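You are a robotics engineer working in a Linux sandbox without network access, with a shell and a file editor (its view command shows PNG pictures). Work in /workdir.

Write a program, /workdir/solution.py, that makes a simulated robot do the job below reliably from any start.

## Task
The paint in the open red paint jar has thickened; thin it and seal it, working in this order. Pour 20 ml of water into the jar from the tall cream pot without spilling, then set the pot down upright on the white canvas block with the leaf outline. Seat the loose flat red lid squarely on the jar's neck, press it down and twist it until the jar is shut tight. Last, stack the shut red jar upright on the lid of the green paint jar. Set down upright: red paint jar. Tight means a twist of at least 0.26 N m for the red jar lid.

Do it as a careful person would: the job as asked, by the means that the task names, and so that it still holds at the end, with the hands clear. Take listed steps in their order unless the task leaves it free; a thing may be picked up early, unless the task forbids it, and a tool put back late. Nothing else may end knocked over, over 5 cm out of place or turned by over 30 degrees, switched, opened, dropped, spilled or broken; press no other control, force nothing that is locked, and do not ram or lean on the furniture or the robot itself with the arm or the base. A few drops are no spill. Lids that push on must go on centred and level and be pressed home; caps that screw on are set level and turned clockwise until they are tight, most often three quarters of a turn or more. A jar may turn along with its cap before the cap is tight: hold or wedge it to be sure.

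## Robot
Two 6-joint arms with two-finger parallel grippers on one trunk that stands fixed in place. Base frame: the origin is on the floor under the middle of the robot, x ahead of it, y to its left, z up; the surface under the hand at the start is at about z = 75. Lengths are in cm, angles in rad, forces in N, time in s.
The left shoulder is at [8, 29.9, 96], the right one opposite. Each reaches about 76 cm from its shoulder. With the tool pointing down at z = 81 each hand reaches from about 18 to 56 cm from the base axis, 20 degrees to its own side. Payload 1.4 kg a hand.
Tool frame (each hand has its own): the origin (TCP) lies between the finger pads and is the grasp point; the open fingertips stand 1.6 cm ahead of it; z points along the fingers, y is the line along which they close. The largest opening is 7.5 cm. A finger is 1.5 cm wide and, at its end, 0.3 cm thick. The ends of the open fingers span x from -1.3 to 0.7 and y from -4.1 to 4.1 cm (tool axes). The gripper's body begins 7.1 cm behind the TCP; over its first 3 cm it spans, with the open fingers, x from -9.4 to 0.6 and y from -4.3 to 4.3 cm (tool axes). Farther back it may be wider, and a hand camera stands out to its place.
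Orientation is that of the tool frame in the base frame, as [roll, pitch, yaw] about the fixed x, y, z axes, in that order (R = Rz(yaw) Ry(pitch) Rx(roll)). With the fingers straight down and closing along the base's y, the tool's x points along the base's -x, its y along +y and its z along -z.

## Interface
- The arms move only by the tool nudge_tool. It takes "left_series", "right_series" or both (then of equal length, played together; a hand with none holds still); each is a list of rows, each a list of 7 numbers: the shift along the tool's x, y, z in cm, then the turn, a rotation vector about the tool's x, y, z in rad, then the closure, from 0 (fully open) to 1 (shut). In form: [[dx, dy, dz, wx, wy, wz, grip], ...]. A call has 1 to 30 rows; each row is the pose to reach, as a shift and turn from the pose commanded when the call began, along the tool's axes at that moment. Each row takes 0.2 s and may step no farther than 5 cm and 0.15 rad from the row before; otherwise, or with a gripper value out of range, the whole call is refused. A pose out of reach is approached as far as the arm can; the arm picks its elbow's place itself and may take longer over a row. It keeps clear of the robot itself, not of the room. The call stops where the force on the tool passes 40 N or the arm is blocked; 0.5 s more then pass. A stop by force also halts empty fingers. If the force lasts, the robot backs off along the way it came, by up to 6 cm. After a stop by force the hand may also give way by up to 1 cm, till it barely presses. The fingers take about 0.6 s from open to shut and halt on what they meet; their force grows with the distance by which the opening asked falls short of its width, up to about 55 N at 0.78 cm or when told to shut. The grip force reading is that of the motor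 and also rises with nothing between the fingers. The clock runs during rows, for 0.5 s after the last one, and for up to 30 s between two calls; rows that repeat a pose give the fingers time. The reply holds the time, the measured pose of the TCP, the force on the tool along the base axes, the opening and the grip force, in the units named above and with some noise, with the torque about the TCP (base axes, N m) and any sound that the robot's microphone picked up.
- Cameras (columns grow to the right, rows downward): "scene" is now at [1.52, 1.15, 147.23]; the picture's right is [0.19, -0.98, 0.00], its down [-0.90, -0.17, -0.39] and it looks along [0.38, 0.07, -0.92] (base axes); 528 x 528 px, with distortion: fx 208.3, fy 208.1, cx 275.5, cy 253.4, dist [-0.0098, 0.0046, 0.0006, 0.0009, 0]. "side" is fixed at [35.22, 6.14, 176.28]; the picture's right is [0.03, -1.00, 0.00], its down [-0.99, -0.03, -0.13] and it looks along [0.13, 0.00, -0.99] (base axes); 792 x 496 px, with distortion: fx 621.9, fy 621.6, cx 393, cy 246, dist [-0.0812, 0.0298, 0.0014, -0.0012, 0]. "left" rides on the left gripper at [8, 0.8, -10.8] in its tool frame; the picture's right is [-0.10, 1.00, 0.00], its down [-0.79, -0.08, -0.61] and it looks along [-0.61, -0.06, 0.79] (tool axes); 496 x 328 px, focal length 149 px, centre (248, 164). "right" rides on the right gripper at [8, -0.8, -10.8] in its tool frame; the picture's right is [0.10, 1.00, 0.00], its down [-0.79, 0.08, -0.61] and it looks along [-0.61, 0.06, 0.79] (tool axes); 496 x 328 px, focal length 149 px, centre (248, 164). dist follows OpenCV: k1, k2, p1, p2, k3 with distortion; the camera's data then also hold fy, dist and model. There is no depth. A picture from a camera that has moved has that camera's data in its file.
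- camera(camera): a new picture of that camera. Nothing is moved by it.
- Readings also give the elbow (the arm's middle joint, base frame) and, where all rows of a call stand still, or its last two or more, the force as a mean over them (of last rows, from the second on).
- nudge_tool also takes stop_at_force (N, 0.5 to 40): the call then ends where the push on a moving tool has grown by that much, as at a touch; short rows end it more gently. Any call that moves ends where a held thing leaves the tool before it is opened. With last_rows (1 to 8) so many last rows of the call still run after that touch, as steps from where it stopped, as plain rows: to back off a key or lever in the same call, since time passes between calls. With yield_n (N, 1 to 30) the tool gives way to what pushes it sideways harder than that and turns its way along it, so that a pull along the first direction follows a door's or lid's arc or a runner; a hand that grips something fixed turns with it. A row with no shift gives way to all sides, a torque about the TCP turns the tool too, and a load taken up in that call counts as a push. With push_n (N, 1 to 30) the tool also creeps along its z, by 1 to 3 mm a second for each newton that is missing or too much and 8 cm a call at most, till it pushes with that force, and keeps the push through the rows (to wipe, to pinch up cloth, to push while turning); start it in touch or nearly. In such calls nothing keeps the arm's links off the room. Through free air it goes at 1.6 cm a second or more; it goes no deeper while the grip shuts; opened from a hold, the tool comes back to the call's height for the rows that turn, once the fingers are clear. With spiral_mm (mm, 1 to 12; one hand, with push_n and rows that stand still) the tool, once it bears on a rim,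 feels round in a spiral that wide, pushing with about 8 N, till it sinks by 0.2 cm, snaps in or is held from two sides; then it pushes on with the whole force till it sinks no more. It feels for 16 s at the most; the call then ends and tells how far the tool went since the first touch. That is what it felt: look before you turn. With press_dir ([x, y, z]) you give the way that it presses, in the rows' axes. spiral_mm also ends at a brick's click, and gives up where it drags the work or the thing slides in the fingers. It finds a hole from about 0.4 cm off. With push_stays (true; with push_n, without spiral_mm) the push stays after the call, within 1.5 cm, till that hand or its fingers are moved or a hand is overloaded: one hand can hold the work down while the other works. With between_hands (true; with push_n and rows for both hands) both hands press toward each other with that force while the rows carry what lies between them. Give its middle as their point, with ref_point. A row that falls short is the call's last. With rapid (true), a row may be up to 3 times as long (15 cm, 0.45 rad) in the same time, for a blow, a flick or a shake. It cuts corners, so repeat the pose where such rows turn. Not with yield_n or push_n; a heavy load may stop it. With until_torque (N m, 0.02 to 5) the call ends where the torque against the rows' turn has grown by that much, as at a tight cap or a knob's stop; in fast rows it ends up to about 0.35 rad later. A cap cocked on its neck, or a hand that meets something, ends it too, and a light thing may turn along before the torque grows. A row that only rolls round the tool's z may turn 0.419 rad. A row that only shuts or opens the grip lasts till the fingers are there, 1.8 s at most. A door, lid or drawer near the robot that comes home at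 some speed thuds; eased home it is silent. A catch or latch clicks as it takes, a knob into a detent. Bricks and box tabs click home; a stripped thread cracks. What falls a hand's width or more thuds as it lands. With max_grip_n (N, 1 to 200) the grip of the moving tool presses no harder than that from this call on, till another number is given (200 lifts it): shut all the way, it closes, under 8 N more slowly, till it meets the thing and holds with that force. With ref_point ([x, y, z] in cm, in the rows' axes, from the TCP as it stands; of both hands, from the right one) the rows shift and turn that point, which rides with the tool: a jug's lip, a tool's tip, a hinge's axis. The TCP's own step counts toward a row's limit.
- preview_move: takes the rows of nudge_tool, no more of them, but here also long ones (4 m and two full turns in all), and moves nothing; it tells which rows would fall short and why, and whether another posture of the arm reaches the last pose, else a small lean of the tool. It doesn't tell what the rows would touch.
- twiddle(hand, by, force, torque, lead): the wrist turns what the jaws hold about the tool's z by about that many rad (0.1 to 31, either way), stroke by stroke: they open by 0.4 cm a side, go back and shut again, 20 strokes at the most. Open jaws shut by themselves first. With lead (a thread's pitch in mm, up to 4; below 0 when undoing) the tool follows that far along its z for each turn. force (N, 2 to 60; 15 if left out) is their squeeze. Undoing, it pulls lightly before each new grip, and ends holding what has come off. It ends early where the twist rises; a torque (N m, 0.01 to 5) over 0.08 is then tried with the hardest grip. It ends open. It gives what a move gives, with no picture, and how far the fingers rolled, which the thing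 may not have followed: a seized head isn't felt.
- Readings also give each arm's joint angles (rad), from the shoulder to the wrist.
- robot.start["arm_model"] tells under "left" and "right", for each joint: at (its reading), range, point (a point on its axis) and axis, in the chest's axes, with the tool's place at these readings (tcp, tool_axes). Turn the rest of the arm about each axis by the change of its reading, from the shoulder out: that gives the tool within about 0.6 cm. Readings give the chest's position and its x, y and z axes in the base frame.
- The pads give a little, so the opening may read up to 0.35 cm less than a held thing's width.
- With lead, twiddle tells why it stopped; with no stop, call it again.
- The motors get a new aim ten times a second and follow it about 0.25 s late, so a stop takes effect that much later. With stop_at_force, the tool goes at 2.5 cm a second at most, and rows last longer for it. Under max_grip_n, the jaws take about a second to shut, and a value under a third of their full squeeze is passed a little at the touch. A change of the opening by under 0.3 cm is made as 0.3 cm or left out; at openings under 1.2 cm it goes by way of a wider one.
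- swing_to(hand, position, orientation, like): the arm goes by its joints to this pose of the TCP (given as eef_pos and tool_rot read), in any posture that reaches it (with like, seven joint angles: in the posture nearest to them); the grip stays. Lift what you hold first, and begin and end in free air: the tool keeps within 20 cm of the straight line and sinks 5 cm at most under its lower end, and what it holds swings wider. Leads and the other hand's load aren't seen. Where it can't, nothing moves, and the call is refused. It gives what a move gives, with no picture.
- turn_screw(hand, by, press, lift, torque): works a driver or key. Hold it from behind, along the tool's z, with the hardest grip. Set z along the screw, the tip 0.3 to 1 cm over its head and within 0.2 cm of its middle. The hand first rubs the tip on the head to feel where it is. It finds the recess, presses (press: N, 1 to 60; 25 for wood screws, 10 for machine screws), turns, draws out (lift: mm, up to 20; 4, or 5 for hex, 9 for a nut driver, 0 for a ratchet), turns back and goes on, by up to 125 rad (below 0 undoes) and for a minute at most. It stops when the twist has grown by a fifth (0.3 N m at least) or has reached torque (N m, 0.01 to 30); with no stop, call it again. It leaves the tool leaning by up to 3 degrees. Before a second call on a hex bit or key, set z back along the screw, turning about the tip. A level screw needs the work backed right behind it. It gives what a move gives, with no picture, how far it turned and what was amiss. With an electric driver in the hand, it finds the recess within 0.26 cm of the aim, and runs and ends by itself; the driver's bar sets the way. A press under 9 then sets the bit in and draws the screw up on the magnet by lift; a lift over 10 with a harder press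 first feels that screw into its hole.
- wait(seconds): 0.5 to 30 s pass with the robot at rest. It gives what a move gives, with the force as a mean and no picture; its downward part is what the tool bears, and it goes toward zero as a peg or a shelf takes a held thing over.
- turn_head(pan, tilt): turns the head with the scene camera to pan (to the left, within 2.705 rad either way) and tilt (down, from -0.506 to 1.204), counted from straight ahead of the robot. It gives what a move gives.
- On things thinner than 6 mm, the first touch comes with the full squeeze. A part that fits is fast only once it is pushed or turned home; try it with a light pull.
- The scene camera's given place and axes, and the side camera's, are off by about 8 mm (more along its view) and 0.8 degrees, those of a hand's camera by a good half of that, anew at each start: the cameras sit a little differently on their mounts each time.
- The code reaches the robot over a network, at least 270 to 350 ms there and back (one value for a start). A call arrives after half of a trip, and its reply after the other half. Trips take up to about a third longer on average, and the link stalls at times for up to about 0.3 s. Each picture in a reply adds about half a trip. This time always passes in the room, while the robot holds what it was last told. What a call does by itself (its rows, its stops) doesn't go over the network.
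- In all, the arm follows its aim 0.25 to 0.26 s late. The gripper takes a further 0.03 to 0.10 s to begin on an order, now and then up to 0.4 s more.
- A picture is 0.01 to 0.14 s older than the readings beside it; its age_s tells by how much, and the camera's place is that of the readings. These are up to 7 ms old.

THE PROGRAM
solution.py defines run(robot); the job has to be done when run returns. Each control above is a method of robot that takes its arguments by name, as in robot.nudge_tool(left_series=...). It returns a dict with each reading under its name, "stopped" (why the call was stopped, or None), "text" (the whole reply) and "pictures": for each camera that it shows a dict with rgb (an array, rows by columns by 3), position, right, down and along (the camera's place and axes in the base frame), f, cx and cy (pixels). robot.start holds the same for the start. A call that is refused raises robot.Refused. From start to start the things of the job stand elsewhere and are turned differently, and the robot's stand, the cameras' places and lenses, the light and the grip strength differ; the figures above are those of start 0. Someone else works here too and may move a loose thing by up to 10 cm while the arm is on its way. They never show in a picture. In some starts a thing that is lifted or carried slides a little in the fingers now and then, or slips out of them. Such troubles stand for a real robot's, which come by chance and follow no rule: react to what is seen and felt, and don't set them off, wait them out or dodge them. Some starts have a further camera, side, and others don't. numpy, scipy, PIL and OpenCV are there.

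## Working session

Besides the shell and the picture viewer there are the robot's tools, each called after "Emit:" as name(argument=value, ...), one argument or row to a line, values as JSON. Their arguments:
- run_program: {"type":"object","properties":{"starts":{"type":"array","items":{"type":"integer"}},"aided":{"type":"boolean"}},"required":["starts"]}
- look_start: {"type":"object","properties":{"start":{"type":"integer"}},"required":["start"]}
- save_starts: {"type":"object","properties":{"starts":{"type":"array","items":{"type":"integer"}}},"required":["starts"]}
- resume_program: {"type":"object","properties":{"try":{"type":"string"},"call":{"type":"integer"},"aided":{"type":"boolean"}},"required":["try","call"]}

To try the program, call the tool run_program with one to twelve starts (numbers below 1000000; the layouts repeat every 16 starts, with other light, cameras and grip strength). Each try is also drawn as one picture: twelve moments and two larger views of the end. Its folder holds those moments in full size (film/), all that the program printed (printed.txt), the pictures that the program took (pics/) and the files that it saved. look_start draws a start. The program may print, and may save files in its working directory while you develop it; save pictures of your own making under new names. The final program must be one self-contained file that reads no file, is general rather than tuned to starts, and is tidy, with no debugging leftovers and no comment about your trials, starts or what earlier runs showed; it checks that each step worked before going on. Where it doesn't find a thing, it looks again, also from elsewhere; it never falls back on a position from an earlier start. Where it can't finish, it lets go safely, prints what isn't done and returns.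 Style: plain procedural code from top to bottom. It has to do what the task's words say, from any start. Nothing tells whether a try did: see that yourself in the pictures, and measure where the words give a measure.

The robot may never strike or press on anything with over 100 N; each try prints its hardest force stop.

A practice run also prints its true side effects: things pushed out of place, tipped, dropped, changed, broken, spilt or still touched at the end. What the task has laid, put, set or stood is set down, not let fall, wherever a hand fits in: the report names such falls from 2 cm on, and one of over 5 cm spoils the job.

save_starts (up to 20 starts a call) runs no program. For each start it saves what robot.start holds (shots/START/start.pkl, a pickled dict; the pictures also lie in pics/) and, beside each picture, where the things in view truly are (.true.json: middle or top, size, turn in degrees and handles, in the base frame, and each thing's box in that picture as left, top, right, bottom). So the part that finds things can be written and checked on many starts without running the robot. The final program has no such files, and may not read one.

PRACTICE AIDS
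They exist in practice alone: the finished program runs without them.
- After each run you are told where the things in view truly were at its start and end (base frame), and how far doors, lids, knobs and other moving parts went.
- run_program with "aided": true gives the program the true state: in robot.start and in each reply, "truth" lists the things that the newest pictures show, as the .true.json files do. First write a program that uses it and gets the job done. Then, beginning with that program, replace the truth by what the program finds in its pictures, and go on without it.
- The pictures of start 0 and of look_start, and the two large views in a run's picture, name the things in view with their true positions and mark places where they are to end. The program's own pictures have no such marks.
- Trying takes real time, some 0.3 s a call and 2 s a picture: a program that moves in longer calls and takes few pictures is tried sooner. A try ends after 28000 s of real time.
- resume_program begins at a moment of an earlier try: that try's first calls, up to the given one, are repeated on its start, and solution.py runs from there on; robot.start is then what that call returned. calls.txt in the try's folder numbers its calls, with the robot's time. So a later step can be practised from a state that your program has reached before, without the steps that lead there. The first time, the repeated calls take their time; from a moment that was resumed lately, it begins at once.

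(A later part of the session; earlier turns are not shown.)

Emit:
run_program(
  starts=[620,621,622,625,628,629,631,632,633,634],
  aided=true,
)

```text
start 620: the program ran to its end; ended at 288 s after 137 calls; force stops 0; side effects: brush pot tipped; spilled 30 ml or g; brush pot is still touched; something was spilt; picture: runs/079_start620/film.png
truly, at the start (base frame, cm): brush pot middle [31.9, -29.8, 80.0], turned 38.0 degrees; red paint jar middle [46.6, -4.5, 78.0], turned 93.0 degrees; leaf canvas block middle [20.4, -44.3, 75.8], turned -178.0 degrees; green paint jar middle [42.8, -32.2, 78.0], turned -90.0 degrees; green jar lid middle [42.8, -32.2, 80.6], turned -90.0 degrees; yellow jar lid middle [49.0, -40.1, 80.6], turned -81.0 degrees; yellow paint jar middle [49.0, -40.1, 78.0], turned -81.0 degrees; juice cup middle [30.2, -59.9, 79.9], turned 135.0 degrees; green bottle cap middle [30.2, -73.4, 103.3], turned 113.0 degrees; red jar lid middle [33.6, -11.7, 75.7], turned 135.0 degrees; water bottle middle [30.2, -73.4, 89.4], turned 113.0 degrees
truly, at the end (base frame, cm): brush pot middle [49.3, -19.8, 84.9], turned -7.0 degrees; red paint jar middle [46.6, -4.4, 78.0], turned 93.0 degrees; leaf canvas block middle [20.4, -44.3, 75.8], turned -178.0 degrees; green paint jar middle [42.8, -32.2, 78.0], turned -90.0 degrees; green jar lid middle [42.8, -32.2, 80.6], turned -90.0 degrees; red jar lid middle [33.6, -11.7, 75.7], turned 135.0 degrees; yellow jar lid middle [49.0, -40.1, 80.6], turned -81.0 degrees; yellow paint jar middle [49.0, -40.1, 78.0], turned -81.0 degrees; flower canvas block middle [72.1, -39.6, 75.8], turned -132.0 degrees; blue round brush middle [81.0, -21.6, 75.5], turned 140.0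 degrees; red round brush middle [83.7, -18.5, 75.5], turned 140.0 degrees; sponge middle [77.8, 2.8, 76.6]; black round brush middle [86.5, -15.5, 75.5], turned 140.0 degrees; rinse bowl middle [66.1, -59.8, 78.1], turned 135.0 degrees
#133 poured 20 ml
#134 W 19.8

start 621: the program ran to its end; ended at 314 s after 144 calls; force stops 0; side effects: brush pot tipped; spilled 37 ml or g; brush pot is still touched; something was spilt; picture: runs/079_start621/film.png
truly, at the start (base frame, cm): brush pot middle [40.4, -11.2, 80.0], turned -41.0 degrees; red paint jar middle [37.1, 8.5, 78.0], turned -173.0 degrees; leaf canvas block middle [34.2, -31.2, 75.8], turned 76.0 degrees; green paint jar middle [58.0, -9.3, 78.0], turned -45.0 degrees; red jar lid middle [37.0, -1.3, 75.7], turned 180.0 degrees; green jar lid middle [58.0, -9.3, 80.6], turned -45.0 degrees; yellow jar lid middle [68.0, -10.5, 80.6], turned -36.0 degrees
truly, at the end (base frame, cm): brush pot middle [38.6, 23.1, 84.9], turned 36.0 degrees; red paint jar middle [37.1, 8.4, 78.0], turned -174.0 degrees; leaf canvas block middle [34.2, -31.2, 75.8], turned 76.0 degrees; green paint jar middle [58.0, -9.3, 78.0], turned -45.0 degrees; red jar lid middle [37.0, -1.3, 75.7], turned 180.0 degrees; green jar lid middle [58.0, -9.3, 80.6], turned -45.0 degrees; sponge middle [58.0, 57.0, 76.6]; blue round brush middle [77.5, 42.0, 75.5], turned -175.0 degrees; yellow jar lid middle [68.0, -10.5, 80.6], turned -36.0 degrees
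#140 poured 20 ml
#141 W 20.1

start 622: the program ran to its end; ended at 386 s after 178 calls; force stops 0; side effects: brush pot tipped; spilled 27 ml or g; brush pot is still touched; something was spilt; picture: runs/079_start622/film.png
truly, at the start (base frame, cm): brush pot middle [32.0, 7.7, 80.0], turned 104.0 degrees; red paint jar middle [43.8, 24.2, 78.0], turned -60.0 degrees; leaf canvas block middle [41.8, -18.3, 75.8], turned -36.0 degrees; green paint jar middle [53.0, 11.0, 78.0], turned -45.0 degrees; red jar lid middle [32.0, 19.0, 75.7], turned -180.0 degrees; juice cup middle [63.6, -21.0, 79.9], turned 180.0 degrees; green jar lid middle [53.0, 11.0, 80.6], turned -45.0 degrees; water bottle middle [73.2, -30.6, 89.4], turned 158.0 degrees; green bottle cap middle [73.2, -30.6, 103.3], turned 158.0 degrees; yellow jar lid middle [63.0, 9.8, 80.6], turned -36.0 degrees; bottle side tripod leg middle [72.2, -48.8, 76.3], turned to -0.0 degrees (shut 0.0, open 72.0); yellow paint jar middle [63.0, 9.8, 78.0], turned -36.0 degrees; camera swivel middle [75.1, -52.0, 92.4], turned to -0.0 degrees (shut -90.0, open 90.0); stick camera middle [75.1, -52.1, 83.7], turned 158.0 degrees; camera head middle [75.1, -52.0, 94.7], turned to -0.0 degrees (shut -30.0, open 30.0); pink rinse cup middle [81.9, -41.0, 80.0], turned -180.0 degrees
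truly, at the end (base frame, cm): brush pot middle [52.9, -6.4, 85.1], turned -134.0 degrees; red paint jar middle [41.9, 2.9, 78.0], turned 70.0 degrees; leaf canvas block middle [41.8, -18.3, 75.8], turned -36.0 degrees; green paint jar middle [53.0, 11.0, 78.0], turned -45.0 degrees; green jar lid middle [53.0, 11.0, 80.6], turned -45.0 degrees; juice cup middle [63.6, -21.0, 79.9], turned 180.0 degrees; yellow jar lid middle [63.0, 9.8, 80.6], turned -36.0 degrees; yellow paint jar middle [63.0, 9.8, 78.0], turned -36.0 degrees; water bottle middle [73.2, -30.6, 89.4], turned 158.0 degrees; red jar lid middle [32.0, 19.0, 75.7], turned -180.0 degrees; green bottle cap middle [73.2, -30.6, 103.3], turned 158.0 degrees; rinse bowl middle [89.0, 4.5, 78.1], turned -180.0 degrees; flower canvas block middle [79.0, 23.0, 75.8], turned -87.0 degrees; sponge middle [53.0, 57.0, 76.6]; brush water cup middle [91.1, -25.8, 80.0], turned 180.0 degrees
truly, parts that move: bottle side tripod leg turns from 0 (shut) to 72 (open) degrees: -0 at the start, -0 to -0 on the way, -0 at the end; camera swivel turns from -90 (shut) to 90 (open) degrees: -0 at the start, -0 to -0 on the way, -0 at the end; camera head turns from -30 (shut) to 30 (open) degrees: -0 at the start, -0 to -0 on the way, -0 at the end; back tripod leg turns from 0 (shut) to 72 (open) degrees: -0 at the start, -0 to -0 on the way, -0 at the end
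#174 poured 22 ml
#175 W 21.6

start 625: the program ran to its end; ended at 382 s after 180 calls; force stops 0; side effects: brush pot tipped; spilled 29 ml or g; brush pot is still touched; something was spilt; picture: runs/079_start625/film.png
truly, at the start (base frame, cm): brush pot middle [30.3, -20.0, 80.0], turned -130.0 degrees; red paint jar middle [41.3, -1.4, 78.0], turned 88.0 degrees; leaf canvas block middle [18.9, -45.2, 75.8], turned -122.0 degrees; green paint jar middle [37.4, -27.5, 78.0], turned -90.0 degrees; green jar lid middle [37.4, -27.5, 80.6], turned -90.0 degrees; yellow jar lid middle [43.6, -35.4, 80.6], turned -81.0 degrees; yellow paint jar middle [43.6, -35.4, 78.0], turned -81.0 degrees; red jar lid middle [28.2, -7.0, 75.7], turned 135.0 degrees; juice cup middle [37.2, -59.9, 79.9], turned 135.0 degrees; green bottle cap middle [37.2, -73.4, 103.3], turned 113.0 degrees; water bottle middle [37.2, -73.4, 89.4], turned 113.0 degrees
truly, at the end (base frame, cm): brush pot middle [44.2, -15.4, 84.8], turned -156.0 degrees; red paint jar middle [41.3, -1.4, 78.0], turned 89.0 degrees; leaf canvas block middle [18.9, -45.2, 75.8], turned -122.0 degrees; green paint jar middle [37.4, -27.5, 78.0], turned -90.0 degrees; green jar lid middle [37.4, -27.5, 80.6], turned -90.0 degrees; red jar lid middle [28.2, -7.0, 75.7], turned 135.0 degrees; yellow jar lid middle [43.6, -35.4, 80.6], turned -81.0 degrees; yellow paint jar middle [43.6, -35.4, 78.0], turned -81.0 degrees; flower canvas block middle [79.2, -39.6, 75.8], turned -132.0 degrees
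#80 the pot has slid by 3.7 cm between the fingers
#81   [81] left hand out of reach, approached as far as the arm can : row 7 (row 7: the arm would meet the robot's body; short by 0.4 cm and 0.0 rad)
#81 the left arm fell short
#176 poured 20 ml
#177 W 20.2

start 628: the program ran to its end; ended at 418 s after 203 calls; force stops 0; side effects: brush pot tipped; spilled 38 ml or g; brush pot is still touched; something was spilt; picture: runs/079_start628/film.png
truly, at the start (base frame, cm): brush pot middle [50.0, -11.3, 80.0], turned 180.0 degrees; red paint jar middle [50.8, -2.9, 78.0], turned -106.0 degrees; leaf canvas block middle [52.6, -31.5, 75.8], turned 122.0 degrees; green paint jar middle [63.0, -5.3, 78.0], turned -45.0 degrees; red jar lid middle [42.0, 2.7, 75.7], turned 180.0 degrees; green jar lid middle [63.0, -5.3, 80.6], turned -45.0 degrees
truly, at the end (base frame, cm): brush pot middle [36.2, -7.2, 84.6], turned -136.0 degrees; red paint jar middle [32.7, 6.6, 78.0], turned 6.0 degrees; leaf canvas block middle [52.6, -31.5, 75.8], turned 122.0 degrees; green paint jar middle [63.0, -5.3, 78.0], turned -45.0 degrees; red jar lid middle [42.0, 2.7, 75.7], turned 180.0 degrees; green jar lid middle [63.0, -5.3, 80.6], turned -45.0 degrees; yellow jar lid middle [73.0, -6.5, 80.6], turned -36.0 degrees; yellow paint jar middle [73.0, -6.5, 78.0], turned -36.0 degrees; juice cup middle [73.6, -21.0, 79.9], turned 180.0 degrees
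#199 poured 20 ml
#200 W 19.8

start 629: the program ran to its end; ended at 367 s after 182 calls; force stops 0; side effects: brush pot is still touched; picture: runs/079_start629/film.png
truly, at the start (base frame, cm): brush pot middle [43.2, -9.7, 80.0], turned 160.0 degrees; red paint jar middle [46.5, 13.8, 78.0], turned -79.0 degrees; leaf canvas block middle [49.4, -25.4, 75.8], turned -2.0 degrees; green paint jar middle [67.8, -3.0, 78.0], turned -45.0 degrees; red jar lid middle [46.8, 5.0, 75.7], turned 180.0 degrees; green jar lid middle [67.8, -3.0, 80.6], turned -45.0 degrees
truly, at the end (base frame, cm): brush pot middle [40.4, 23.0, 80.6], turned 120.0 degrees; red paint jar middle [43.0, 13.8, 78.0], turned -111.0 degrees; leaf canvas block middle [49.4, -25.4, 75.8], turned -2.0 degrees; green paint jar middle [67.8, -3.0, 78.0], turned -45.0 degrees; red jar lid middle [46.8, 5.0, 75.7], turned 180.0 degrees; sponge middle [58.0, 52.0, 76.6]; green jar lid middle [67.8, -3.0, 80.6], turned -45.0 degrees; blue round brush middle [77.5, 37.0, 75.5], turned -175.0 degrees; red round brush middle [77.3, 41.1, 75.5], turned -175.0 degrees; black round brush middle [77.1, 45.2, 75.5], turned -175.0 degrees; flower canvas block middle [84.0, 18.0, 75.8], turned -87.0 degrees
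#69   [69] STOPPED stopped in row 18 (left hand): the held thing left the tool; the commanded pose is now the measured one
#69   [69] stopped in row 18 (left hand) : the held thing left the tool; the commanded pose is now the measured one
#69 the red jar slipped from the left hand
#180 no more water comes from the pot
#182 the left hand can't reach [ 43.4 -10.1  81.9]
#182 the left hand can't reach [ 43.4 -10.1  81.9]
#182 the left hand can't reach [22. 44. 98.]
#182 the left hand can't reach [ 43.4 -10.1  81.9]
#182 the left hand can't reach [ 43.4 -10.1  81.9]
#182 the left hand can't reach [22. 44. 98.]
#182 the left hand can't reach [ 43.4 -10.1  81.9]
#182 the left hand can't reach [ 43.4 -10.1  81.9]
#182 the left hand can't reach [22. 44. 98.]
#182 the left hand can't reach [ 43.4 -10.1  81.9]
#182 the left hand can't reach [ 43.4 -10.1  81.9]
#182 the left hand can't reach [22. 44. 98.]
#182 the left hand can't reach [ 43.4 -10.1  81.9]
#182 the left hand can't reach [ 43.4 -10.1  81.9]
#182 the left hand can't reach [22. 44. 98.]
#182 the left hand can't reach [ 43.4 -10.1  81.9]
#182 the left hand can't reach [ 43.4 -10.1  81.9]
#182 the left hand can't reach [22. 44. 98.]
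#182 the left hand can't reach [ 43.4 -10.1  81.9]
#182 the left hand can't reach [ 43.4 -10.1  81.9]
#182 the left hand can't reach [ 43.4 -10.1  81.9]
#182 the left hand can't reach [ 43.4 -10.1  81.9]
#182 not done: pouring 20 ml of water into the red jar; standing the pot on the leaf canvas; shutting the red jar tight; stacking the red jar on the green jar

start 631: the program ran to its end; ended at 378 s after 180 calls; force stops 0; side effects: brush pot tipped; spilled 40 ml or g; brush pot is still touched; something was spilt; picture: runs/079_start631/film.png
truly, at the start (base frame, cm): brush pot middle [47.6, -19.7, 80.0], turned 22.0 degrees; red paint jar middle [43.5, 7.5, 78.0], turned 51.0 degrees; leaf canvas block middle [37.4, -36.8, 75.8], turned -58.0 degrees; green paint jar middle [58.0, -10.7, 78.0], turned -45.0 degrees; red jar lid middle [37.0, -2.7, 75.7], turned 180.0 degrees; green jar lid middle [58.0, -10.7, 80.6], turned -45.0 degrees
truly, at the end (base frame, cm): brush pot middle [36.8, -16.7, 84.7], turned -141.0 degrees; red paint jar middle [42.1, -10.5, 78.0], turned 52.0 degrees; leaf canvas block middle [37.4, -36.8, 75.8], turned -58.0 degrees; green paint jar middle [58.0, -10.7, 78.0], turned -45.0 degrees; red jar lid middle [37.0, -2.7, 75.7], turned 180.0 degrees; green jar lid middle [58.0, -10.7, 80.6], turned -45.0 degrees; yellow jar lid middle [68.0, -11.9, 80.6], turned -36.0 degrees; juice cup middle [68.6, -21.0, 79.9], turned 180.0 degrees; yellow paint jar middle [68.0, -11.9, 78.0], turned -36.0 degrees; water bottle middle [78.2, -30.6, 89.4], turned 158.0 degrees; sponge middle [58.0, 57.0, 76.6]
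truly, parts that move: bottle side tripod leg turns from 0 (shut) to 72 (open) degrees: -0 at the start, -0 to -0 on the way, -0 at the end; camera swivel turns from -90 (shut) to 90 (open) degrees: -0 at the start, -0 to -0 on the way, -0 at the end
#176 poured 20 ml
#177 W 19.7

start 632: the program ran to its end; ended at 311 s after 154 calls; force stops 0; side effects: brush pot tipped; spilled 29 ml or g; brush pot is still touched; something was spilt; picture: runs/079_start632/film.png
truly, at the start (base frame, cm): brush pot middle [31.6, -4.1, 80.0], turned -95.0 degrees; red paint jar middle [41.2, 10.4, 78.0], turned 176.0 degrees; leaf canvas block middle [41.0, -23.9, 75.8], turned -162.0 degrees; green paint jar middle [54.2, 7.0, 78.0], turned -45.0 degrees; red jar lid middle [33.2, 15.0, 75.7], turned 180.0 degrees; green jar lid middle [54.2, 7.0, 80.6], turned -45.0 degrees; yellow jar lid middle [64.2, 5.8, 80.6], turned -36.0 degrees; yellow paint jar middle [64.2, 5.8, 78.0], turned -36.0 degrees
truly, at the end (base frame, cm): brush pot middle [42.7, 24.8, 85.2], turned 162.0 degrees; red paint jar middle [41.2, 10.3, 78.0], turned 176.0 degrees; leaf canvas block middle [41.0, -23.9, 75.8], turned -162.0 degrees; green paint jar middle [54.2, 7.0, 78.0], turned -45.0 degrees; red jar lid middle [33.2, 15.0, 75.7], turned 180.0 degrees; green jar lid middle [54.2, 7.0, 80.6], turned -45.0 degrees; yellow jar lid middle [64.2, 5.8, 80.6], turned -36.0 degrees; yellow paint jar middle [64.2, 5.8, 78.0], turned -36.0 degrees; sponge middle [63.0, 62.0, 76.6]
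#150 poured 19 ml
#151 W 19.1

start 633: the program ran to its end; ended at 327 s after 154 calls; force stops 0; side effects: brush pot tipped; spilled 35 ml or g; brush pot is still touched; something was spilt; picture: runs/079_start633/film.png
truly, at the start (base frame, cm): brush pot middle [33.3, -2.4, 80.0], turned 160.0 degrees; red paint jar middle [51.6, 23.0, 78.0], turned -49.0 degrees; leaf canvas block middle [37.5, -29.0, 75.8], turned -156.0 degrees; green paint jar middle [54.3, 2.0, 78.0], turned -45.0 degrees; red jar lid middle [33.3, 10.0, 75.7], turned 180.0 degrees; green jar lid middle [54.3, 2.0, 80.6], turned -45.0 degrees; yellow jar lid middle [64.3, 0.8, 80.6], turned -36.0 degrees; yellow paint jar middle [64.3, 0.8, 78.0], turned -36.0 degrees
truly, at the end (base frame, cm): brush pot middle [46.6, -9.7, 84.8], turned -157.0 degrees; red paint jar middle [42.2, 4.2, 78.0], turned 52.0 degrees; leaf canvas block middle [37.5, -29.0, 75.8], turned -156.0 degrees; green paint jar middle [54.3, 2.0, 78.0], turned -45.0 degrees; green jar lid middle [54.3, 2.0, 80.6], turned -45.0 degrees; yellow jar lid middle [64.3, 0.8, 80.6], turned -36.0 degrees; yellow paint jar middle [64.3, 0.8, 78.0], turned -36.0 degrees; red jar lid middle [33.3, 10.0, 75.7], turned 180.0 degrees; juice cup middle [68.6, -21.0, 79.9], turned 180.0 degrees; water bottle middle [78.2, -30.6, 89.4], turned 158.0 degrees; green bottle cap middle [78.2, -30.6, 103.3], turned 158.0 degrees
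#150 poured 20 ml
#151 W 20.4

start 634: the program ran to its end; ended at 359 s after 174 calls; force stops 0; side effects: brush pot tipped; spilled 25 ml or g; brush pot is still touched; something was spilt; picture: runs/079_start634/film.png
truly, at the start (base frame, cm): brush pot middle [40.4, -3.0, 80.0], turned 59.0 degrees; red paint jar middle [43.6, 17.9, 78.0], turned 1.0 degrees; leaf canvas block middle [37.9, -21.8, 75.8], turned -123.0 degrees; green paint jar middle [61.1, 2.0, 78.0], turned -45.0 degrees; red jar lid middle [40.1, 10.0, 75.7], turned 180.0 degrees; framed basket painting middle [60.6, -69.3, 101.9], turned 144.0 degrees; green jar lid middle [61.1, 2.0, 80.6], turned -45.0 degrees
truly, at the end (base frame, cm): brush pot middle [44.0, -7.9, 84.5], turned 19.0 degrees; red paint jar middle [33.1, 4.2, 78.0], turned 0.0 degrees; leaf canvas block middle [37.9, -21.8, 75.8], turned -123.0 degrees; green paint jar middle [61.1, 2.0, 78.0], turned -45.0 degrees; red jar lid middle [40.1, 10.0, 75.7], turned 180.0 degrees; green jar lid middle [61.1, 2.0, 80.6], turned -45.0 degrees; juice cup middle [63.6, -21.0, 79.9], turned 180.0 degrees; yellow jar lid middle [71.1, 0.8, 80.6], turned -36.0 degrees; yellow paint jar middle [71.1, 0.8, 78.0], turned -36.0 degrees; water bottle middle [73.2, -30.6, 89.4], turned 158.0 degrees; sponge middle [53.0, 57.0, 76.6]; green bottle cap middle [73.2, -30.6, 103.3], turned 158.0 degrees
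#170 poured 20 ml
#171 W 20.1
```

```bash
cd /workdir/dev && sed -n '1,200p' ../runs/079_start629/debug.txt | sed 's/#[0-9]* (\S*) #[0-9]* //' | cut -c1-170 | head -60
```

```text
#46 calibration: 91 pairs of pictures agree within 0.51 px
#53 sight red jar [46.61 13.67 75.  ] moved [0.28 0.34 0.  ] score 0.44
#56 sight red jar [46.47 13.53 75.  ] moved [-0.14 -0.14  0.  ] score 0.49
#56 plan right p0.55 [38  4 75] False h 2.27 sw 0.4 side 2.97 bare 0.13
#60 sight red jar [46.49 13.41 75.  ] moved [ 0.02 -0.12  0.  ] score 0.45
#69   [69] STOPPED stopped in row 18 (left hand): the held thing left the tool; the commanded pose is now the measured one
#69   [69] stopped in row 18 (left hand) : the held thing left the tool; the commanded pose is now the measured one
#69 the red jar slipped from the left hand
#78 sight red jar [43.11 13.99 75.  ] moved [0.44 0.66 0.  ] score 0.47
#81 sight red jar [42.95 13.81 75.  ] moved [-0.16 -0.18  0.  ] score 0.46
#81 plan left p0.55 [42.95 13.81 75.  ] True h -1.57 sw 0.0 side -0.87 bare -0.39
#84 sight red jar [43.07 14.11 75.  ] moved [0.12 0.3  0.  ] score 0.50
#88 sight pot [ 43.36 -10.06  75.  ] moved [ 0.2  -0.16  0.  ] score 0.56
#90 wood on pot 0.00
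#96 pot drop -0.40 score 4.57
#98 pot drop -0.20 score 6.01
#105 ring 0.32 -0.14 0.41 0.74
#106 pot drop -0.08 score 5.58
level 1.82 poured 0.0
#112 gap 0.71 #113 gap 0.36 #114 gap -0.09 #115 gap -0.37 #116 gap -0.38 #117 gap -0.35 #118 gap -0.38 #119 gap -0.39 #121 tilt 1.200 is 1.200 level 1.78 poured -0.5
#124 tilt 1.220 is 1.220 level 1.85 poured 1.3
#127 tilt 1.240 is 1.237 level 1.82 poured 0.2
#130 tilt 1.260 is 1.258 level 1.80 poured -0.2
#133 tilt 1.280 is 1.276 level 1.76 poured -0.8
#136 tilt 1.300 is 1.304 level 1.77 poured -0.6
#139 tilt 1.320 is 1.319 level 1.77 poured -0.5
#142 tilt 1.340 is 1.331 level 1.92 poured 3.1
#145 tilt 1.360 is 1.331 level 1.93 poured 3.4
#148 tilt 1.380 is 1.331 level 1.93 poured 3.3
#151 tilt 1.400 is 1.331 level 1.94 poured 3.6
#154 tilt 1.420 is 1.331 level 1.92 poured 3.2
#157 tilt 1.440 is 1.333 level 1.94 poured 3.6
#160 tilt 1.460 is 1.333 level 1.89 poured 2.6
#163 tilt 1.480 is 1.333 level 1.89 poured 2.4
#166 tilt 1.500 is 1.333 level 1.89 poured 2.4
#169 tilt 1.520 is 1.333 level 1.87 poured 2.0
#172 tilt 1.540 is 1.333 level 1.87 poured 2.0
#175 tilt 1.560 is 1.335 level 1.88 poured 2.2
#178 tilt 1.580 is 1.335 level 1.87 poured 2.0
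#180 no more water comes from the pot
#182 the left hand can't reach [ 43.4 -10.1  81.9]
#182 the left hand can't reach [ 43.4 -10.1  81.9]
#182 the left hand can't reach [22. 44. 98.]
#182 the left hand can't reach [ 43.4 -10.1  81.9]
#182 the left hand can't reach [ 43.4 -10.1  81.9]
#182 the left hand can't reach [22. 44. 98.]
#182 the left hand can't reach [ 43.4 -10.1  81.9]
#182 the left hand can't reach [ 43.4 -10.1  81.9]
#182 the left hand can't reach [22. 44. 98.]
#182 the left hand can't reach [ 43.4 -10.1  81.9]
#182 the left hand can't reach [ 43.4 -10.1  81.9]
#182 the left hand can't reach [22. 44. 98.]
#182 the left hand can't reach [ 43.4 -10.1  81.9]
#182 the left hand can't reach [ 43.4 -10.1  81.9]
#182 the left hand can't reach [22. 44. 98.]
#182 the left hand can't reach [ 43.4 -10.1  81.9]
#182 the left hand can't reach [ 43.4 -10.1  81.9]
#182 the left hand can't reach [22. 44. 98.]
#182 the left hand can't reach [ 43.4 -10.1  81.9]
#182 the left hand can't reach [ 43.4 -10.1  81.9]
```

View /workdir/runs/079_start629/film.png

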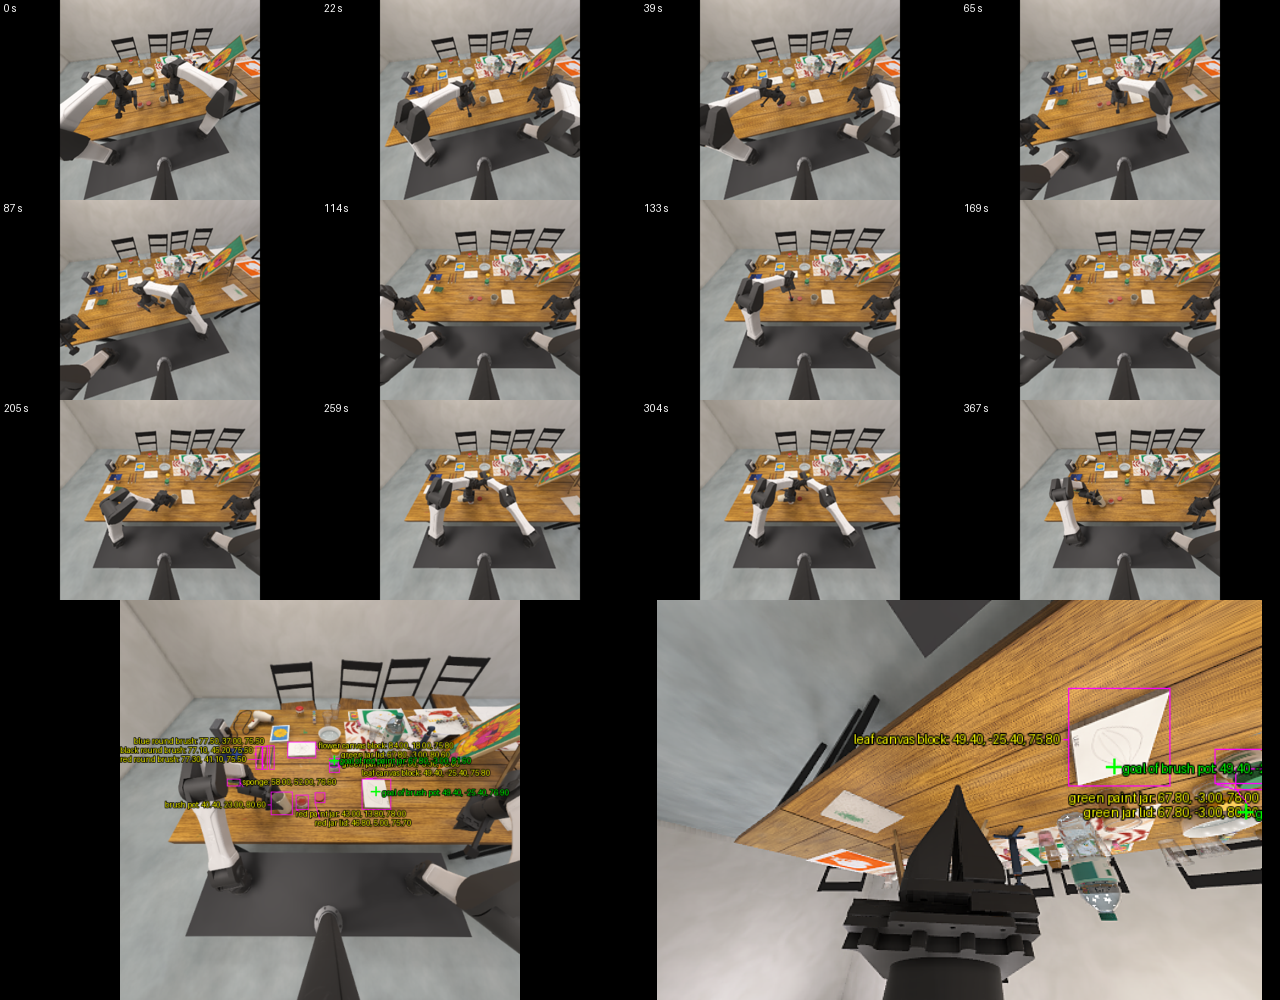

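```bash
cd /workdir/dev && ls && wc -l p*.py && cat p1_arm.py
```

```text
M_005_start0.pkl
M_005_start5.pkl
M_005_start6.pkl
P_005_start0.pkl
P_005_start5.pkl
P_005_start6.pkl
a1.py
ba.py
ba2.py
ba3.py
bak
build.sh
cache
chk.py
common.py
core.py
devwrap.py
ds.py
e.py
e1.py
e10.py
e11.py
e12.py
e13.py
e14.py
e15.py
e16.py
e17.py
e18.py
e19.py
e2.py
e20.py
e21.py
e3.py
e4.py
e5.py
e6.py
e7.py
e7a.py
e8.py
e9.py
ed.py
fake.py
fmt1.py
g_005_start0.png
g_005_start5.png
g_005_start6.png
kin.py
lg.py
lib0.py
m.png
m2.png
m3.png
m_side.png
mk100.sh
mk20.sh
mk97.sh
mk99.sh
mkreal.py
mkset.py
mont.py
o1.py
o2.py
o_005_start0.txt
o_005_start5.txt
o_005_start6.txt
off.py
old_p3.txt
old_p4.txt
old_p5.txt
p1_arm.py
p2_cam.py
p3_find.py
p4_plan.py
p5_hand.py
p6_survey.py
p7_pour.py
p8_gauge.py
p8_seal.py
p9_run.py
rawdump.py
s1.txt
s2.txt
sim.py
t1.py
t10.py
t100.py
t101.py
t102.py
t103.py
t11.py
t12.py
t13.py
t14.py
t15.py
t16.py
t17.py
t18.py
t19.py
t2.py
t20.py
t21.py
t22.py
t23.py
t24.py
t25.py
t26.py
t27.py
t28.py
t29.py
t3.py
t30.py
t31.py
t32.py
t33.py
t34.py
t35.py
t36.py
t37.py
t38.py
t39.py
t4.py
t40.py
t41.py
t42.py
t43.py
t44.py
t45.py
t46.py
t47.py
t48.py
t49.py
t5.py
t50.py
t51.py
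t52.py
t53.py
t54.py
t55.py
t56.py
t57.py
t58.py
t59.py
t6.py
t60.py
t61.py
t62.py
t63.py
t64.py
t65.py
t66.py
t67.py
t68.py
t69.py
t7.py
t70.py
t71.py
t72.py
t73.py
t74.py
t75.py
t76.py
t77.py
t78.py
t79.py
t8.py
t80.py
t81.py
t82.py
t83.py
t84.py
t85.py
t86.py
t87.py
t88.py
t89.py
t9.py
t90.py
t91.py
t92.py
t93.py
t94.py
t95.py
t96.py
t97.py
t98.py
t99.py
tail.sh
x0.py
x100.py
x101.py
x102.py
x96.py
x97.py
x98.py
x99.py
xx.py
  303 p1_arm.py
  172 p2_cam.py
   85 p3_find.py
  171 p4_plan.py
  221 p5_hand.py
  196 p6_survey.py
   84 p7_pour.py
  108 p8_gauge.py
  170 p8_seal.py
  146 p9_run.py
 1656 total
"""Thin the red paint with 20 ml of water, seal the jar and stack it on the green jar.

Lengths are in cm, angles in rad, volumes in ml.  A pose is [x, y, z, heading, pitch] of the
TCP in the base frame, with the jaws closing level and the pitch counted down from the level.
"""
from itertools import chain
from types import SimpleNamespace

import cv2
import numpy as np
from scipy import ndimage
from scipy.optimize import least_squares
from scipy.spatial.distance import cdist
from scipy.spatial.transform import Rotation

TABLE = 75.0
UP = np.array([0.0, 0.0, 1.0])
JOINTS = [0, 1, 3, 4, 5, 6]                 # the readings hold an unused third joint
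FRICTION_LAG = np.array([0.004, 0.013, 0.009, 0.008, 0.0065, 0.005])
STIFFNESS = np.array([8000, 8000, 8000, 1000, 1000, 1000])      # N cm per rad
FULL_OPENING = 7.5
SQUEEZE = 0.75                              # a firm grip, yet no snapping shut that would flick a slipping thing over
HEADINGS = np.arange(-18, 18) * np.pi / 18

world = SimpleNamespace(head_error=np.zeros(6), body_margin=0.0, clutter=np.full((2, 2), 99.0),
                        levels=[], poured=0.0, capped=False)


class Trouble(Exception):
    """A step didn't go as it should."""


# ---------------------------------------------------------------- geometry

def turn(vector):
    return Rotation.from_rotvec(vector).as_matrix()


def turn_vector(matrix):
    return Rotation.from_matrix(matrix).as_rotvec()


def about(axis, angle):
    """Rotation matrices about the x, y or z axis (0, 1, 2), for one angle or many."""
    angle = np.asarray(angle, float)
    i, j = (axis + 1) % 3, (axis + 2) % 3
    matrix = np.zeros(angle.shape + (3, 3))
    matrix[..., axis, axis] = 1
    matrix[..., i, i] = matrix[..., j, j] = np.cos(angle)
    matrix[..., j, i] = np.sin(angle)
    matrix[..., i, j] = -np.sin(angle)
    return matrix


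def tool_axes(heading, pitch):
    """The tool pointing to `heading`, `pitch` below the level, with the jaws closing level."""
    return about(2, heading) @ about(1, np.pi / 2 + np.asarray(pitch))


def level_way(heading):
    heading = np.asarray(heading, float)
    return np.stack([np.cos(heading), np.sin(heading), 0 * heading], -1)


def heading_of(vector):
    return np.arctan2(vector[..., 1], vector[..., 0])


def wrapped(angle):
    return (angle + np.pi) % (2 * np.pi) - np.pi


def length(vector):
    return np.linalg.norm(vector, axis=-1)


def at_height(place, z):
    return np.array([place[0], place[1], z], float)


def choices(*options):
    """Every combination of the options, as flat arrays."""
    return [grid.ravel() for grid in np.meshgrid(*options)]


def poses_at(position, heading, pitch):
    """An array of poses from positions, headings and pitches that broadcast together."""
    return np.stack(np.broadcast_arrays(*np.moveaxis(position, -1, 0), heading, pitch), -1)


def moved(poses, up=0.0, back=0.0):
    """Poses raised by `up` and drawn back along the fingers by `back`."""
    position = poses[..., :3] + up * UP - back * tool_axes(poses[..., 3], poses[..., 4])[..., 2]
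    return poses_at(position, poses[..., 3], poses[..., 4])


# ---------------------------------------------------------------- the arms

def make_arm(name, start):
    """Link lengths, state and (so far zero) corrections of one arm."""
    model = start["arm_model"][name]
    points, at = np.array(model["point"]), np.array(model["at"])
    axes, tcp = np.array(model["tool_axes"]).T, np.array(model["tcp"])
    wrist = points[6] + axes[:, 2] * ((points[5] - points[6]) @ axes[:, 2])
    forearm = points[4] - points[3]
    sign = model["axis"][0][2]
    arm = SimpleNamespace(
        name=name, sign=sign, limits=np.array(model["range"])[JOINTS].T,
        base=at_height(points[0], 0) + start["chest position"], shoulder=length((points[1] - points[0])[:2]),
        upper=length(points[3] - points[1]), fore=length(forearm), link=length(wrist - points[4]),
        bend=at[1] + at[3] - np.arctan2(forearm @ level_way(sign * at[0]), forearm[2]),
        tip=axes.T @ (tcp - wrist), offsets=np.zeros(6), sag=0.0, droop=np.zeros(6), weight=0.0, closure=0.0, load=None)
    read_arm(arm, start)
    arm.aim = arm.joints
    picture = start["pictures"][name]
    position, axes = forward(arm, arm.joints, true=False)
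    arm.read_mount = arm.mount = (axes.T @ (picture["position"] - position), axes.T @ camera_axes(picture))
    return arm


def read_arm(arm, reply):
    axes = Rotation.from_euler("xyz", reply[arm.name + "_tool_rot"]).as_matrix()
    arm.joints = inverse(arm, np.array(reply[arm.name + "_eef_pos"]), axes, true=False)[0]
    arm.opening = reply[arm.name + "_gripper_width"]
    arm.force = np.array(reply[arm.name + "_ft_force"])
    arm.torque = np.array(reply[arm.name + "_ft_torque"])


def skeleton(arm, joints, true=True):
    """Elbow, forearm's end, wrist, TCP and tool axes for joint readings (one set or many)."""
    q = np.moveaxis(joints + arm.offsets * true, -1, 0)
    out = level_way(arm.sign * q[0])
    elbow, forearm_end, wrist = [
        size * (np.sin(angle)[..., None] * out + np.cos(angle)[..., None] * UP)
        for size, angle in ((arm.upper, q[1]), (arm.fore, q[1] + q[2] - arm.bend), (arm.link, q[1] + q[2] + q[3]))]
    elbow = elbow + arm.base + arm.shoulder * out + arm.sag * true * UP
    forearm_end = forearm_end + elbow
    wrist = wrist + forearm_end
    axes = (about(2, arm.sign * q[0]) @ about(1, q[1] + q[2] + q[3])
            @ about(0, arm.sign * (q[4] - np.pi / 2)) @ about(2, arm.sign * q[5]))
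    return elbow, forearm_end, wrist, wrist + axes @ arm.tip, axes


def forward(arm, joints, true=True):
    return skeleton(arm, joints, true)[3:]


def pose_of(arm):
    position, axes = forward(arm, arm.joints)
    heading = heading_of(axes[:, 1]) - np.pi / 2
    return np.r_[position, heading, np.arctan2(-axes[2, 2], axes[:, 2] @ level_way(heading))]


def inverse(arm, position, axes, true=True):
    """Joint readings for poses (one or many), and how far (rad) they stay from the joints' ends."""
    wrist = position - axes @ arm.tip - arm.base - arm.sag * true * UP
    yaw = heading_of(wrist)
    local = about(2, -yaw) @ axes
    pitch = np.arctan2(local[..., 0, 2], local[..., 2, 2]) % (2 * np.pi)
    out = length(wrist[..., :2]) - arm.shoulder - arm.link * np.sin(pitch)
    up = wrist[..., 2] - arm.link * np.cos(pitch)
    cosine = (out ** 2 + up ** 2 - arm.upper ** 2 - arm.fore ** 2) / (2 * arm.upper * arm.fore)
    fold = np.arccos(np.clip(cosine, -1, 1))
    lean = np.arctan2(out, up) - np.arctan2(arm.fore * np.sin(fold), arm.upper + arm.fore * np.cos(fold))
    joints = np.stack([arm.sign * yaw, lean, fold + arm.bend, pitch - lean - fold - arm.bend,
                       np.pi / 2 - arm.sign * np.arcsin(np.clip(local[..., 1, 2], -1, 1)),
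                       arm.sign * np.arctan2(local[..., 1, 0], local[..., 1, 1])], -1) - arm.offsets * true
    room = np.minimum(joints - arm.limits[0], arm.limits[1] - joints).min(-1)
    return joints, np.minimum(room, np.where(cosine < 1, fold - 0.15, -1))


def joints_for(arm, poses):
    return inverse(arm, poses[..., :3], tool_axes(poses[..., 3], poses[..., 4]))


# ---------------------------------------------------------------- moving

def note(reply):
    """Take in a reply's readings, and mind a thing that has left a hand."""
    for arm in world.arms:
        read_arm(arm, reply)
    for arm in world.arms:
        if arm.load and arm.opening < arm.load.width - SQUEEZE + 0.2:
            name, arm.load, arm.weight = arm.load.thing.name, None, 0.0
            raise Trouble(f"the {name} slipped from the {arm.name} hand")


def pause(seconds=0.5):
    note(world.robot.wait(seconds=seconds))


def droop(arm, joints):
    """How far the joints must be aimed beyond a posture to bear the weight in the hand."""
    heights = forward(arm, joints + np.r_[np.zeros((1, 6)), 1e-4 * np.eye(6)])[0][:, 2]
    return arm.weight * (heights[1:] - heights[0]) / 1e-4 / STIFFNESS


def steps_between(arm, path):
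    """The shift and the turn of the tool between consecutive joint readings."""
    position, axes = forward(arm, path, true=False)
    return length(np.diff(position, axis=0)), length(turn_vector(axes[1:] @ axes[:-1].transpose(0, 2, 1)))


def resampled(path, way, marks):
    return np.stack([np.interp(marks, way, column) for column in np.transpose(path)], -1)


def aims_for(arm, path, slack=False):
    """Aims that lead each joint along a path by its friction lag, its droop and, unless `slack`, other strain."""
    strain = arm.aim - arm.joints - arm.droop
    lag = np.clip(strain, -FRICTION_LAG, FRICTION_LAG)
    strain = np.clip(strain - lag, -120 / STIFFNESS, 120 / STIFFNESS)
    aims = [arm.aim]
    for before, joints in zip([arm.joints, *path], path):
        strain = strain - slack * np.clip(strain, -0.01, 0.01)
        lag = np.clip(lag + 4 * (joints - before), -FRICTION_LAG, FRICTION_LAG)
        arm.droop = arm.droop + np.clip(droop(arm, joints) - arm.droop, -0.02, 0.02)
        aims.append(np.clip(joints + lag + strain + arm.droop, *arm.limits))
    shift, swing = steps_between(arm, np.array(aims))
    way = np.r_[0, np.cumsum(1 + np.floor(np.maximum(shift / 4.7, swing / 0.145)))]
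    return resampled(aims, way, np.arange(1, way[-1] + 1))


def follow(arm, aims):
    """Aim the joints at these readings, one a row."""
    for first in range(0, len(aims), 30):
        position, axes = forward(arm, arm.aim, true=False)
        there, turned = forward(arm, aims[first:first + 30], true=False)
        rows = np.c_[(there - position) @ axes, turn_vector(axes.T @ turned), np.full(len(there), arm.closure)]
        reply = world.robot.nudge_tool(**{arm.name + "_series": rows.tolist()})
        read_arm(arm, reply)
        short = "out of reach" in reply["text"]
        arm.aim = arm.joints + arm.droop * short if reply["stopped"] or short else aims[first:first + 30][-1]
        note(reply)
        if short:
            world.body_margin += 0.7
        if reply["stopped"] or short:
            raise Trouble(f"the {arm.name} arm " + (reply["stopped"] or "fell short"))


def timed(arm, path, speed):
    """Resample a joint path into rows of about `speed` cm a second, easing in and out."""
    shift, swing = steps_between(arm, path)
    way = np.r_[0, np.cumsum(np.maximum(shift, 30 * swing) + 1e-6)]
    count = int(np.ceil(way[-1] / (0.2 * speed)))
    ramp = np.minimum(np.arange(1, count + 3 if count > 1 else 2), 3)
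    paces = np.minimum(ramp, ramp[::-1])
    return resampled(path, way, way[-1] * np.cumsum(paces) / paces.sum())


def route(arm, poses):
    """Poses every 2 cm or so through waypoints, swinging about the shoulder in between."""
    poses = np.array(poses)
    bearing = heading_of(poses[:, :3] - arm.base)
    polar = np.c_[length(poses[:, :2] - arm.base[:2]), bearing, poses[:, 2],
                  wrapped(poses[:, 3] - bearing), poses[:, 4]]
    counts = 2 + (length(np.diff(polar, axis=0) * (1, 40, 1, 15, 15)) / 2).astype(int)
    pieces = [np.linspace(a, b, count)[1:] for a, b, count in zip(polar, polar[1:], counts)]
    reach, bearing, z, heading, pitch = np.concatenate([polar[:1], *pieces]).T
    return np.c_[arm.base[:2] + reach[:, None] * level_way(bearing)[:, :2], z, heading + bearing, pitch]


def glide(arm, *poses, speed=8.0, slack=False):
    """Move through the poses."""
    path, room = joints_for(arm, route(arm, [pose_of(arm), *poses]))
    if room[1:].min() < -0.03:
        raise Trouble(f"the {arm.name} hand can't reach {np.round(poses[-1][:3], 1)}")
    path[0] = arm.joints
    follow(arm, aims_for(arm, timed(arm, path, speed), slack))


def miss_of(arm, pose):
    """How far the hand is from a pose, counting 0.1 rad as 1 cm."""
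    position, axes = forward(arm, arm.joints)
    return max(length(position - pose[:3]), 10 * length(turn_vector(axes @ tool_axes(*pose[3:]).T)))


def settle(arm, pose, within=0.15, tries=4):
    """Creep onto a nearby pose against the joints' friction.  Returns the miss that is left."""
    for _ in range(tries):
        if within < miss_of(arm, pose) < 2.0:
            glide(arm, pose, speed=5.0)
    return miss_of(arm, pose)


def bear(arm, weight):
    """Make the hand, where it is, bear a weight in N; with a negative one it presses down."""
    arm.weight = weight
    rows = 3 + int(abs(droop(arm, arm.joints) - arm.droop).max() / 0.02)
    follow(arm, aims_for(arm, [arm.joints] * rows, slack=True))


def set_jaws(arm, opening):
    arm.closure = float(np.clip(1 - opening / FULL_OPENING, 0, 1))
    note(world.robot.nudge_tool(**{arm.name + "_series": [[0, 0, 0, 0, 0, 0, arm.closure]]}))


def grip(arm, width):
    """Close the jaws on something of that width.  Returns whether they have it."""
    set_jaws(arm, width - SQUEEZE)
    return 0.2 - SQUEEZE < arm.opening - width < 0.3
```

```bash
cd /workdir/runs/079_start629 && ls && cat printed.txt | head -80 && wc -l debug.txt calls.txt
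```

```text
calls.txt
debug.txt
film
film.png
log.pkl
pics
printed.txt
solution.py
#69   [69] STOPPED stopped in row 18 (left hand): the held thing left the tool; the commanded pose is now the measured one
#69   [69] stopped in row 18 (left hand) : the held thing left the tool; the commanded pose is now the measured one
#69 the red jar slipped from the left hand
#180 no more water comes from the pot
#182 the left hand can't reach [ 43.4 -10.1  81.9]
#182 the left hand can't reach [ 43.4 -10.1  81.9]
#182 the left hand can't reach [22. 44. 98.]
#182 the left hand can't reach [ 43.4 -10.1  81.9]
#182 the left hand can't reach [ 43.4 -10.1  81.9]
#182 the left hand can't reach [22. 44. 98.]
#182 the left hand can't reach [ 43.4 -10.1  81.9]
#182 the left hand can't reach [ 43.4 -10.1  81.9]
#182 the left hand can't reach [22. 44. 98.]
#182 the left hand can't reach [ 43.4 -10.1  81.9]
#182 the left hand can't reach [ 43.4 -10.1  81.9]
#182 the left hand can't reach [22. 44. 98.]
#182 the left hand can't reach [ 43.4 -10.1  81.9]
#182 the left hand can't reach [ 43.4 -10.1  81.9]
#182 the left hand can't reach [22. 44. 98.]
#182 the left hand can't reach [ 43.4 -10.1  81.9]
#182 the left hand can't reach [ 43.4 -10.1  81.9]
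#182 the left hand can't reach [22. 44. 98.]
#182 the left hand can't reach [ 43.4 -10.1  81.9]
#182 the left hand can't reach [ 43.4 -10.1  81.9]
#182 the left hand can't reach [ 43.4 -10.1  81.9]
#182 the left hand can't reach [ 43.4 -10.1  81.9]
#182 not done: pouring 20 ml of water into the red jar; standing the pot on the leaf canvas; shutting the red jar tight; stacking the red jar on the green jar
  64 debug.txt
 182 calls.txt
 246 total
```

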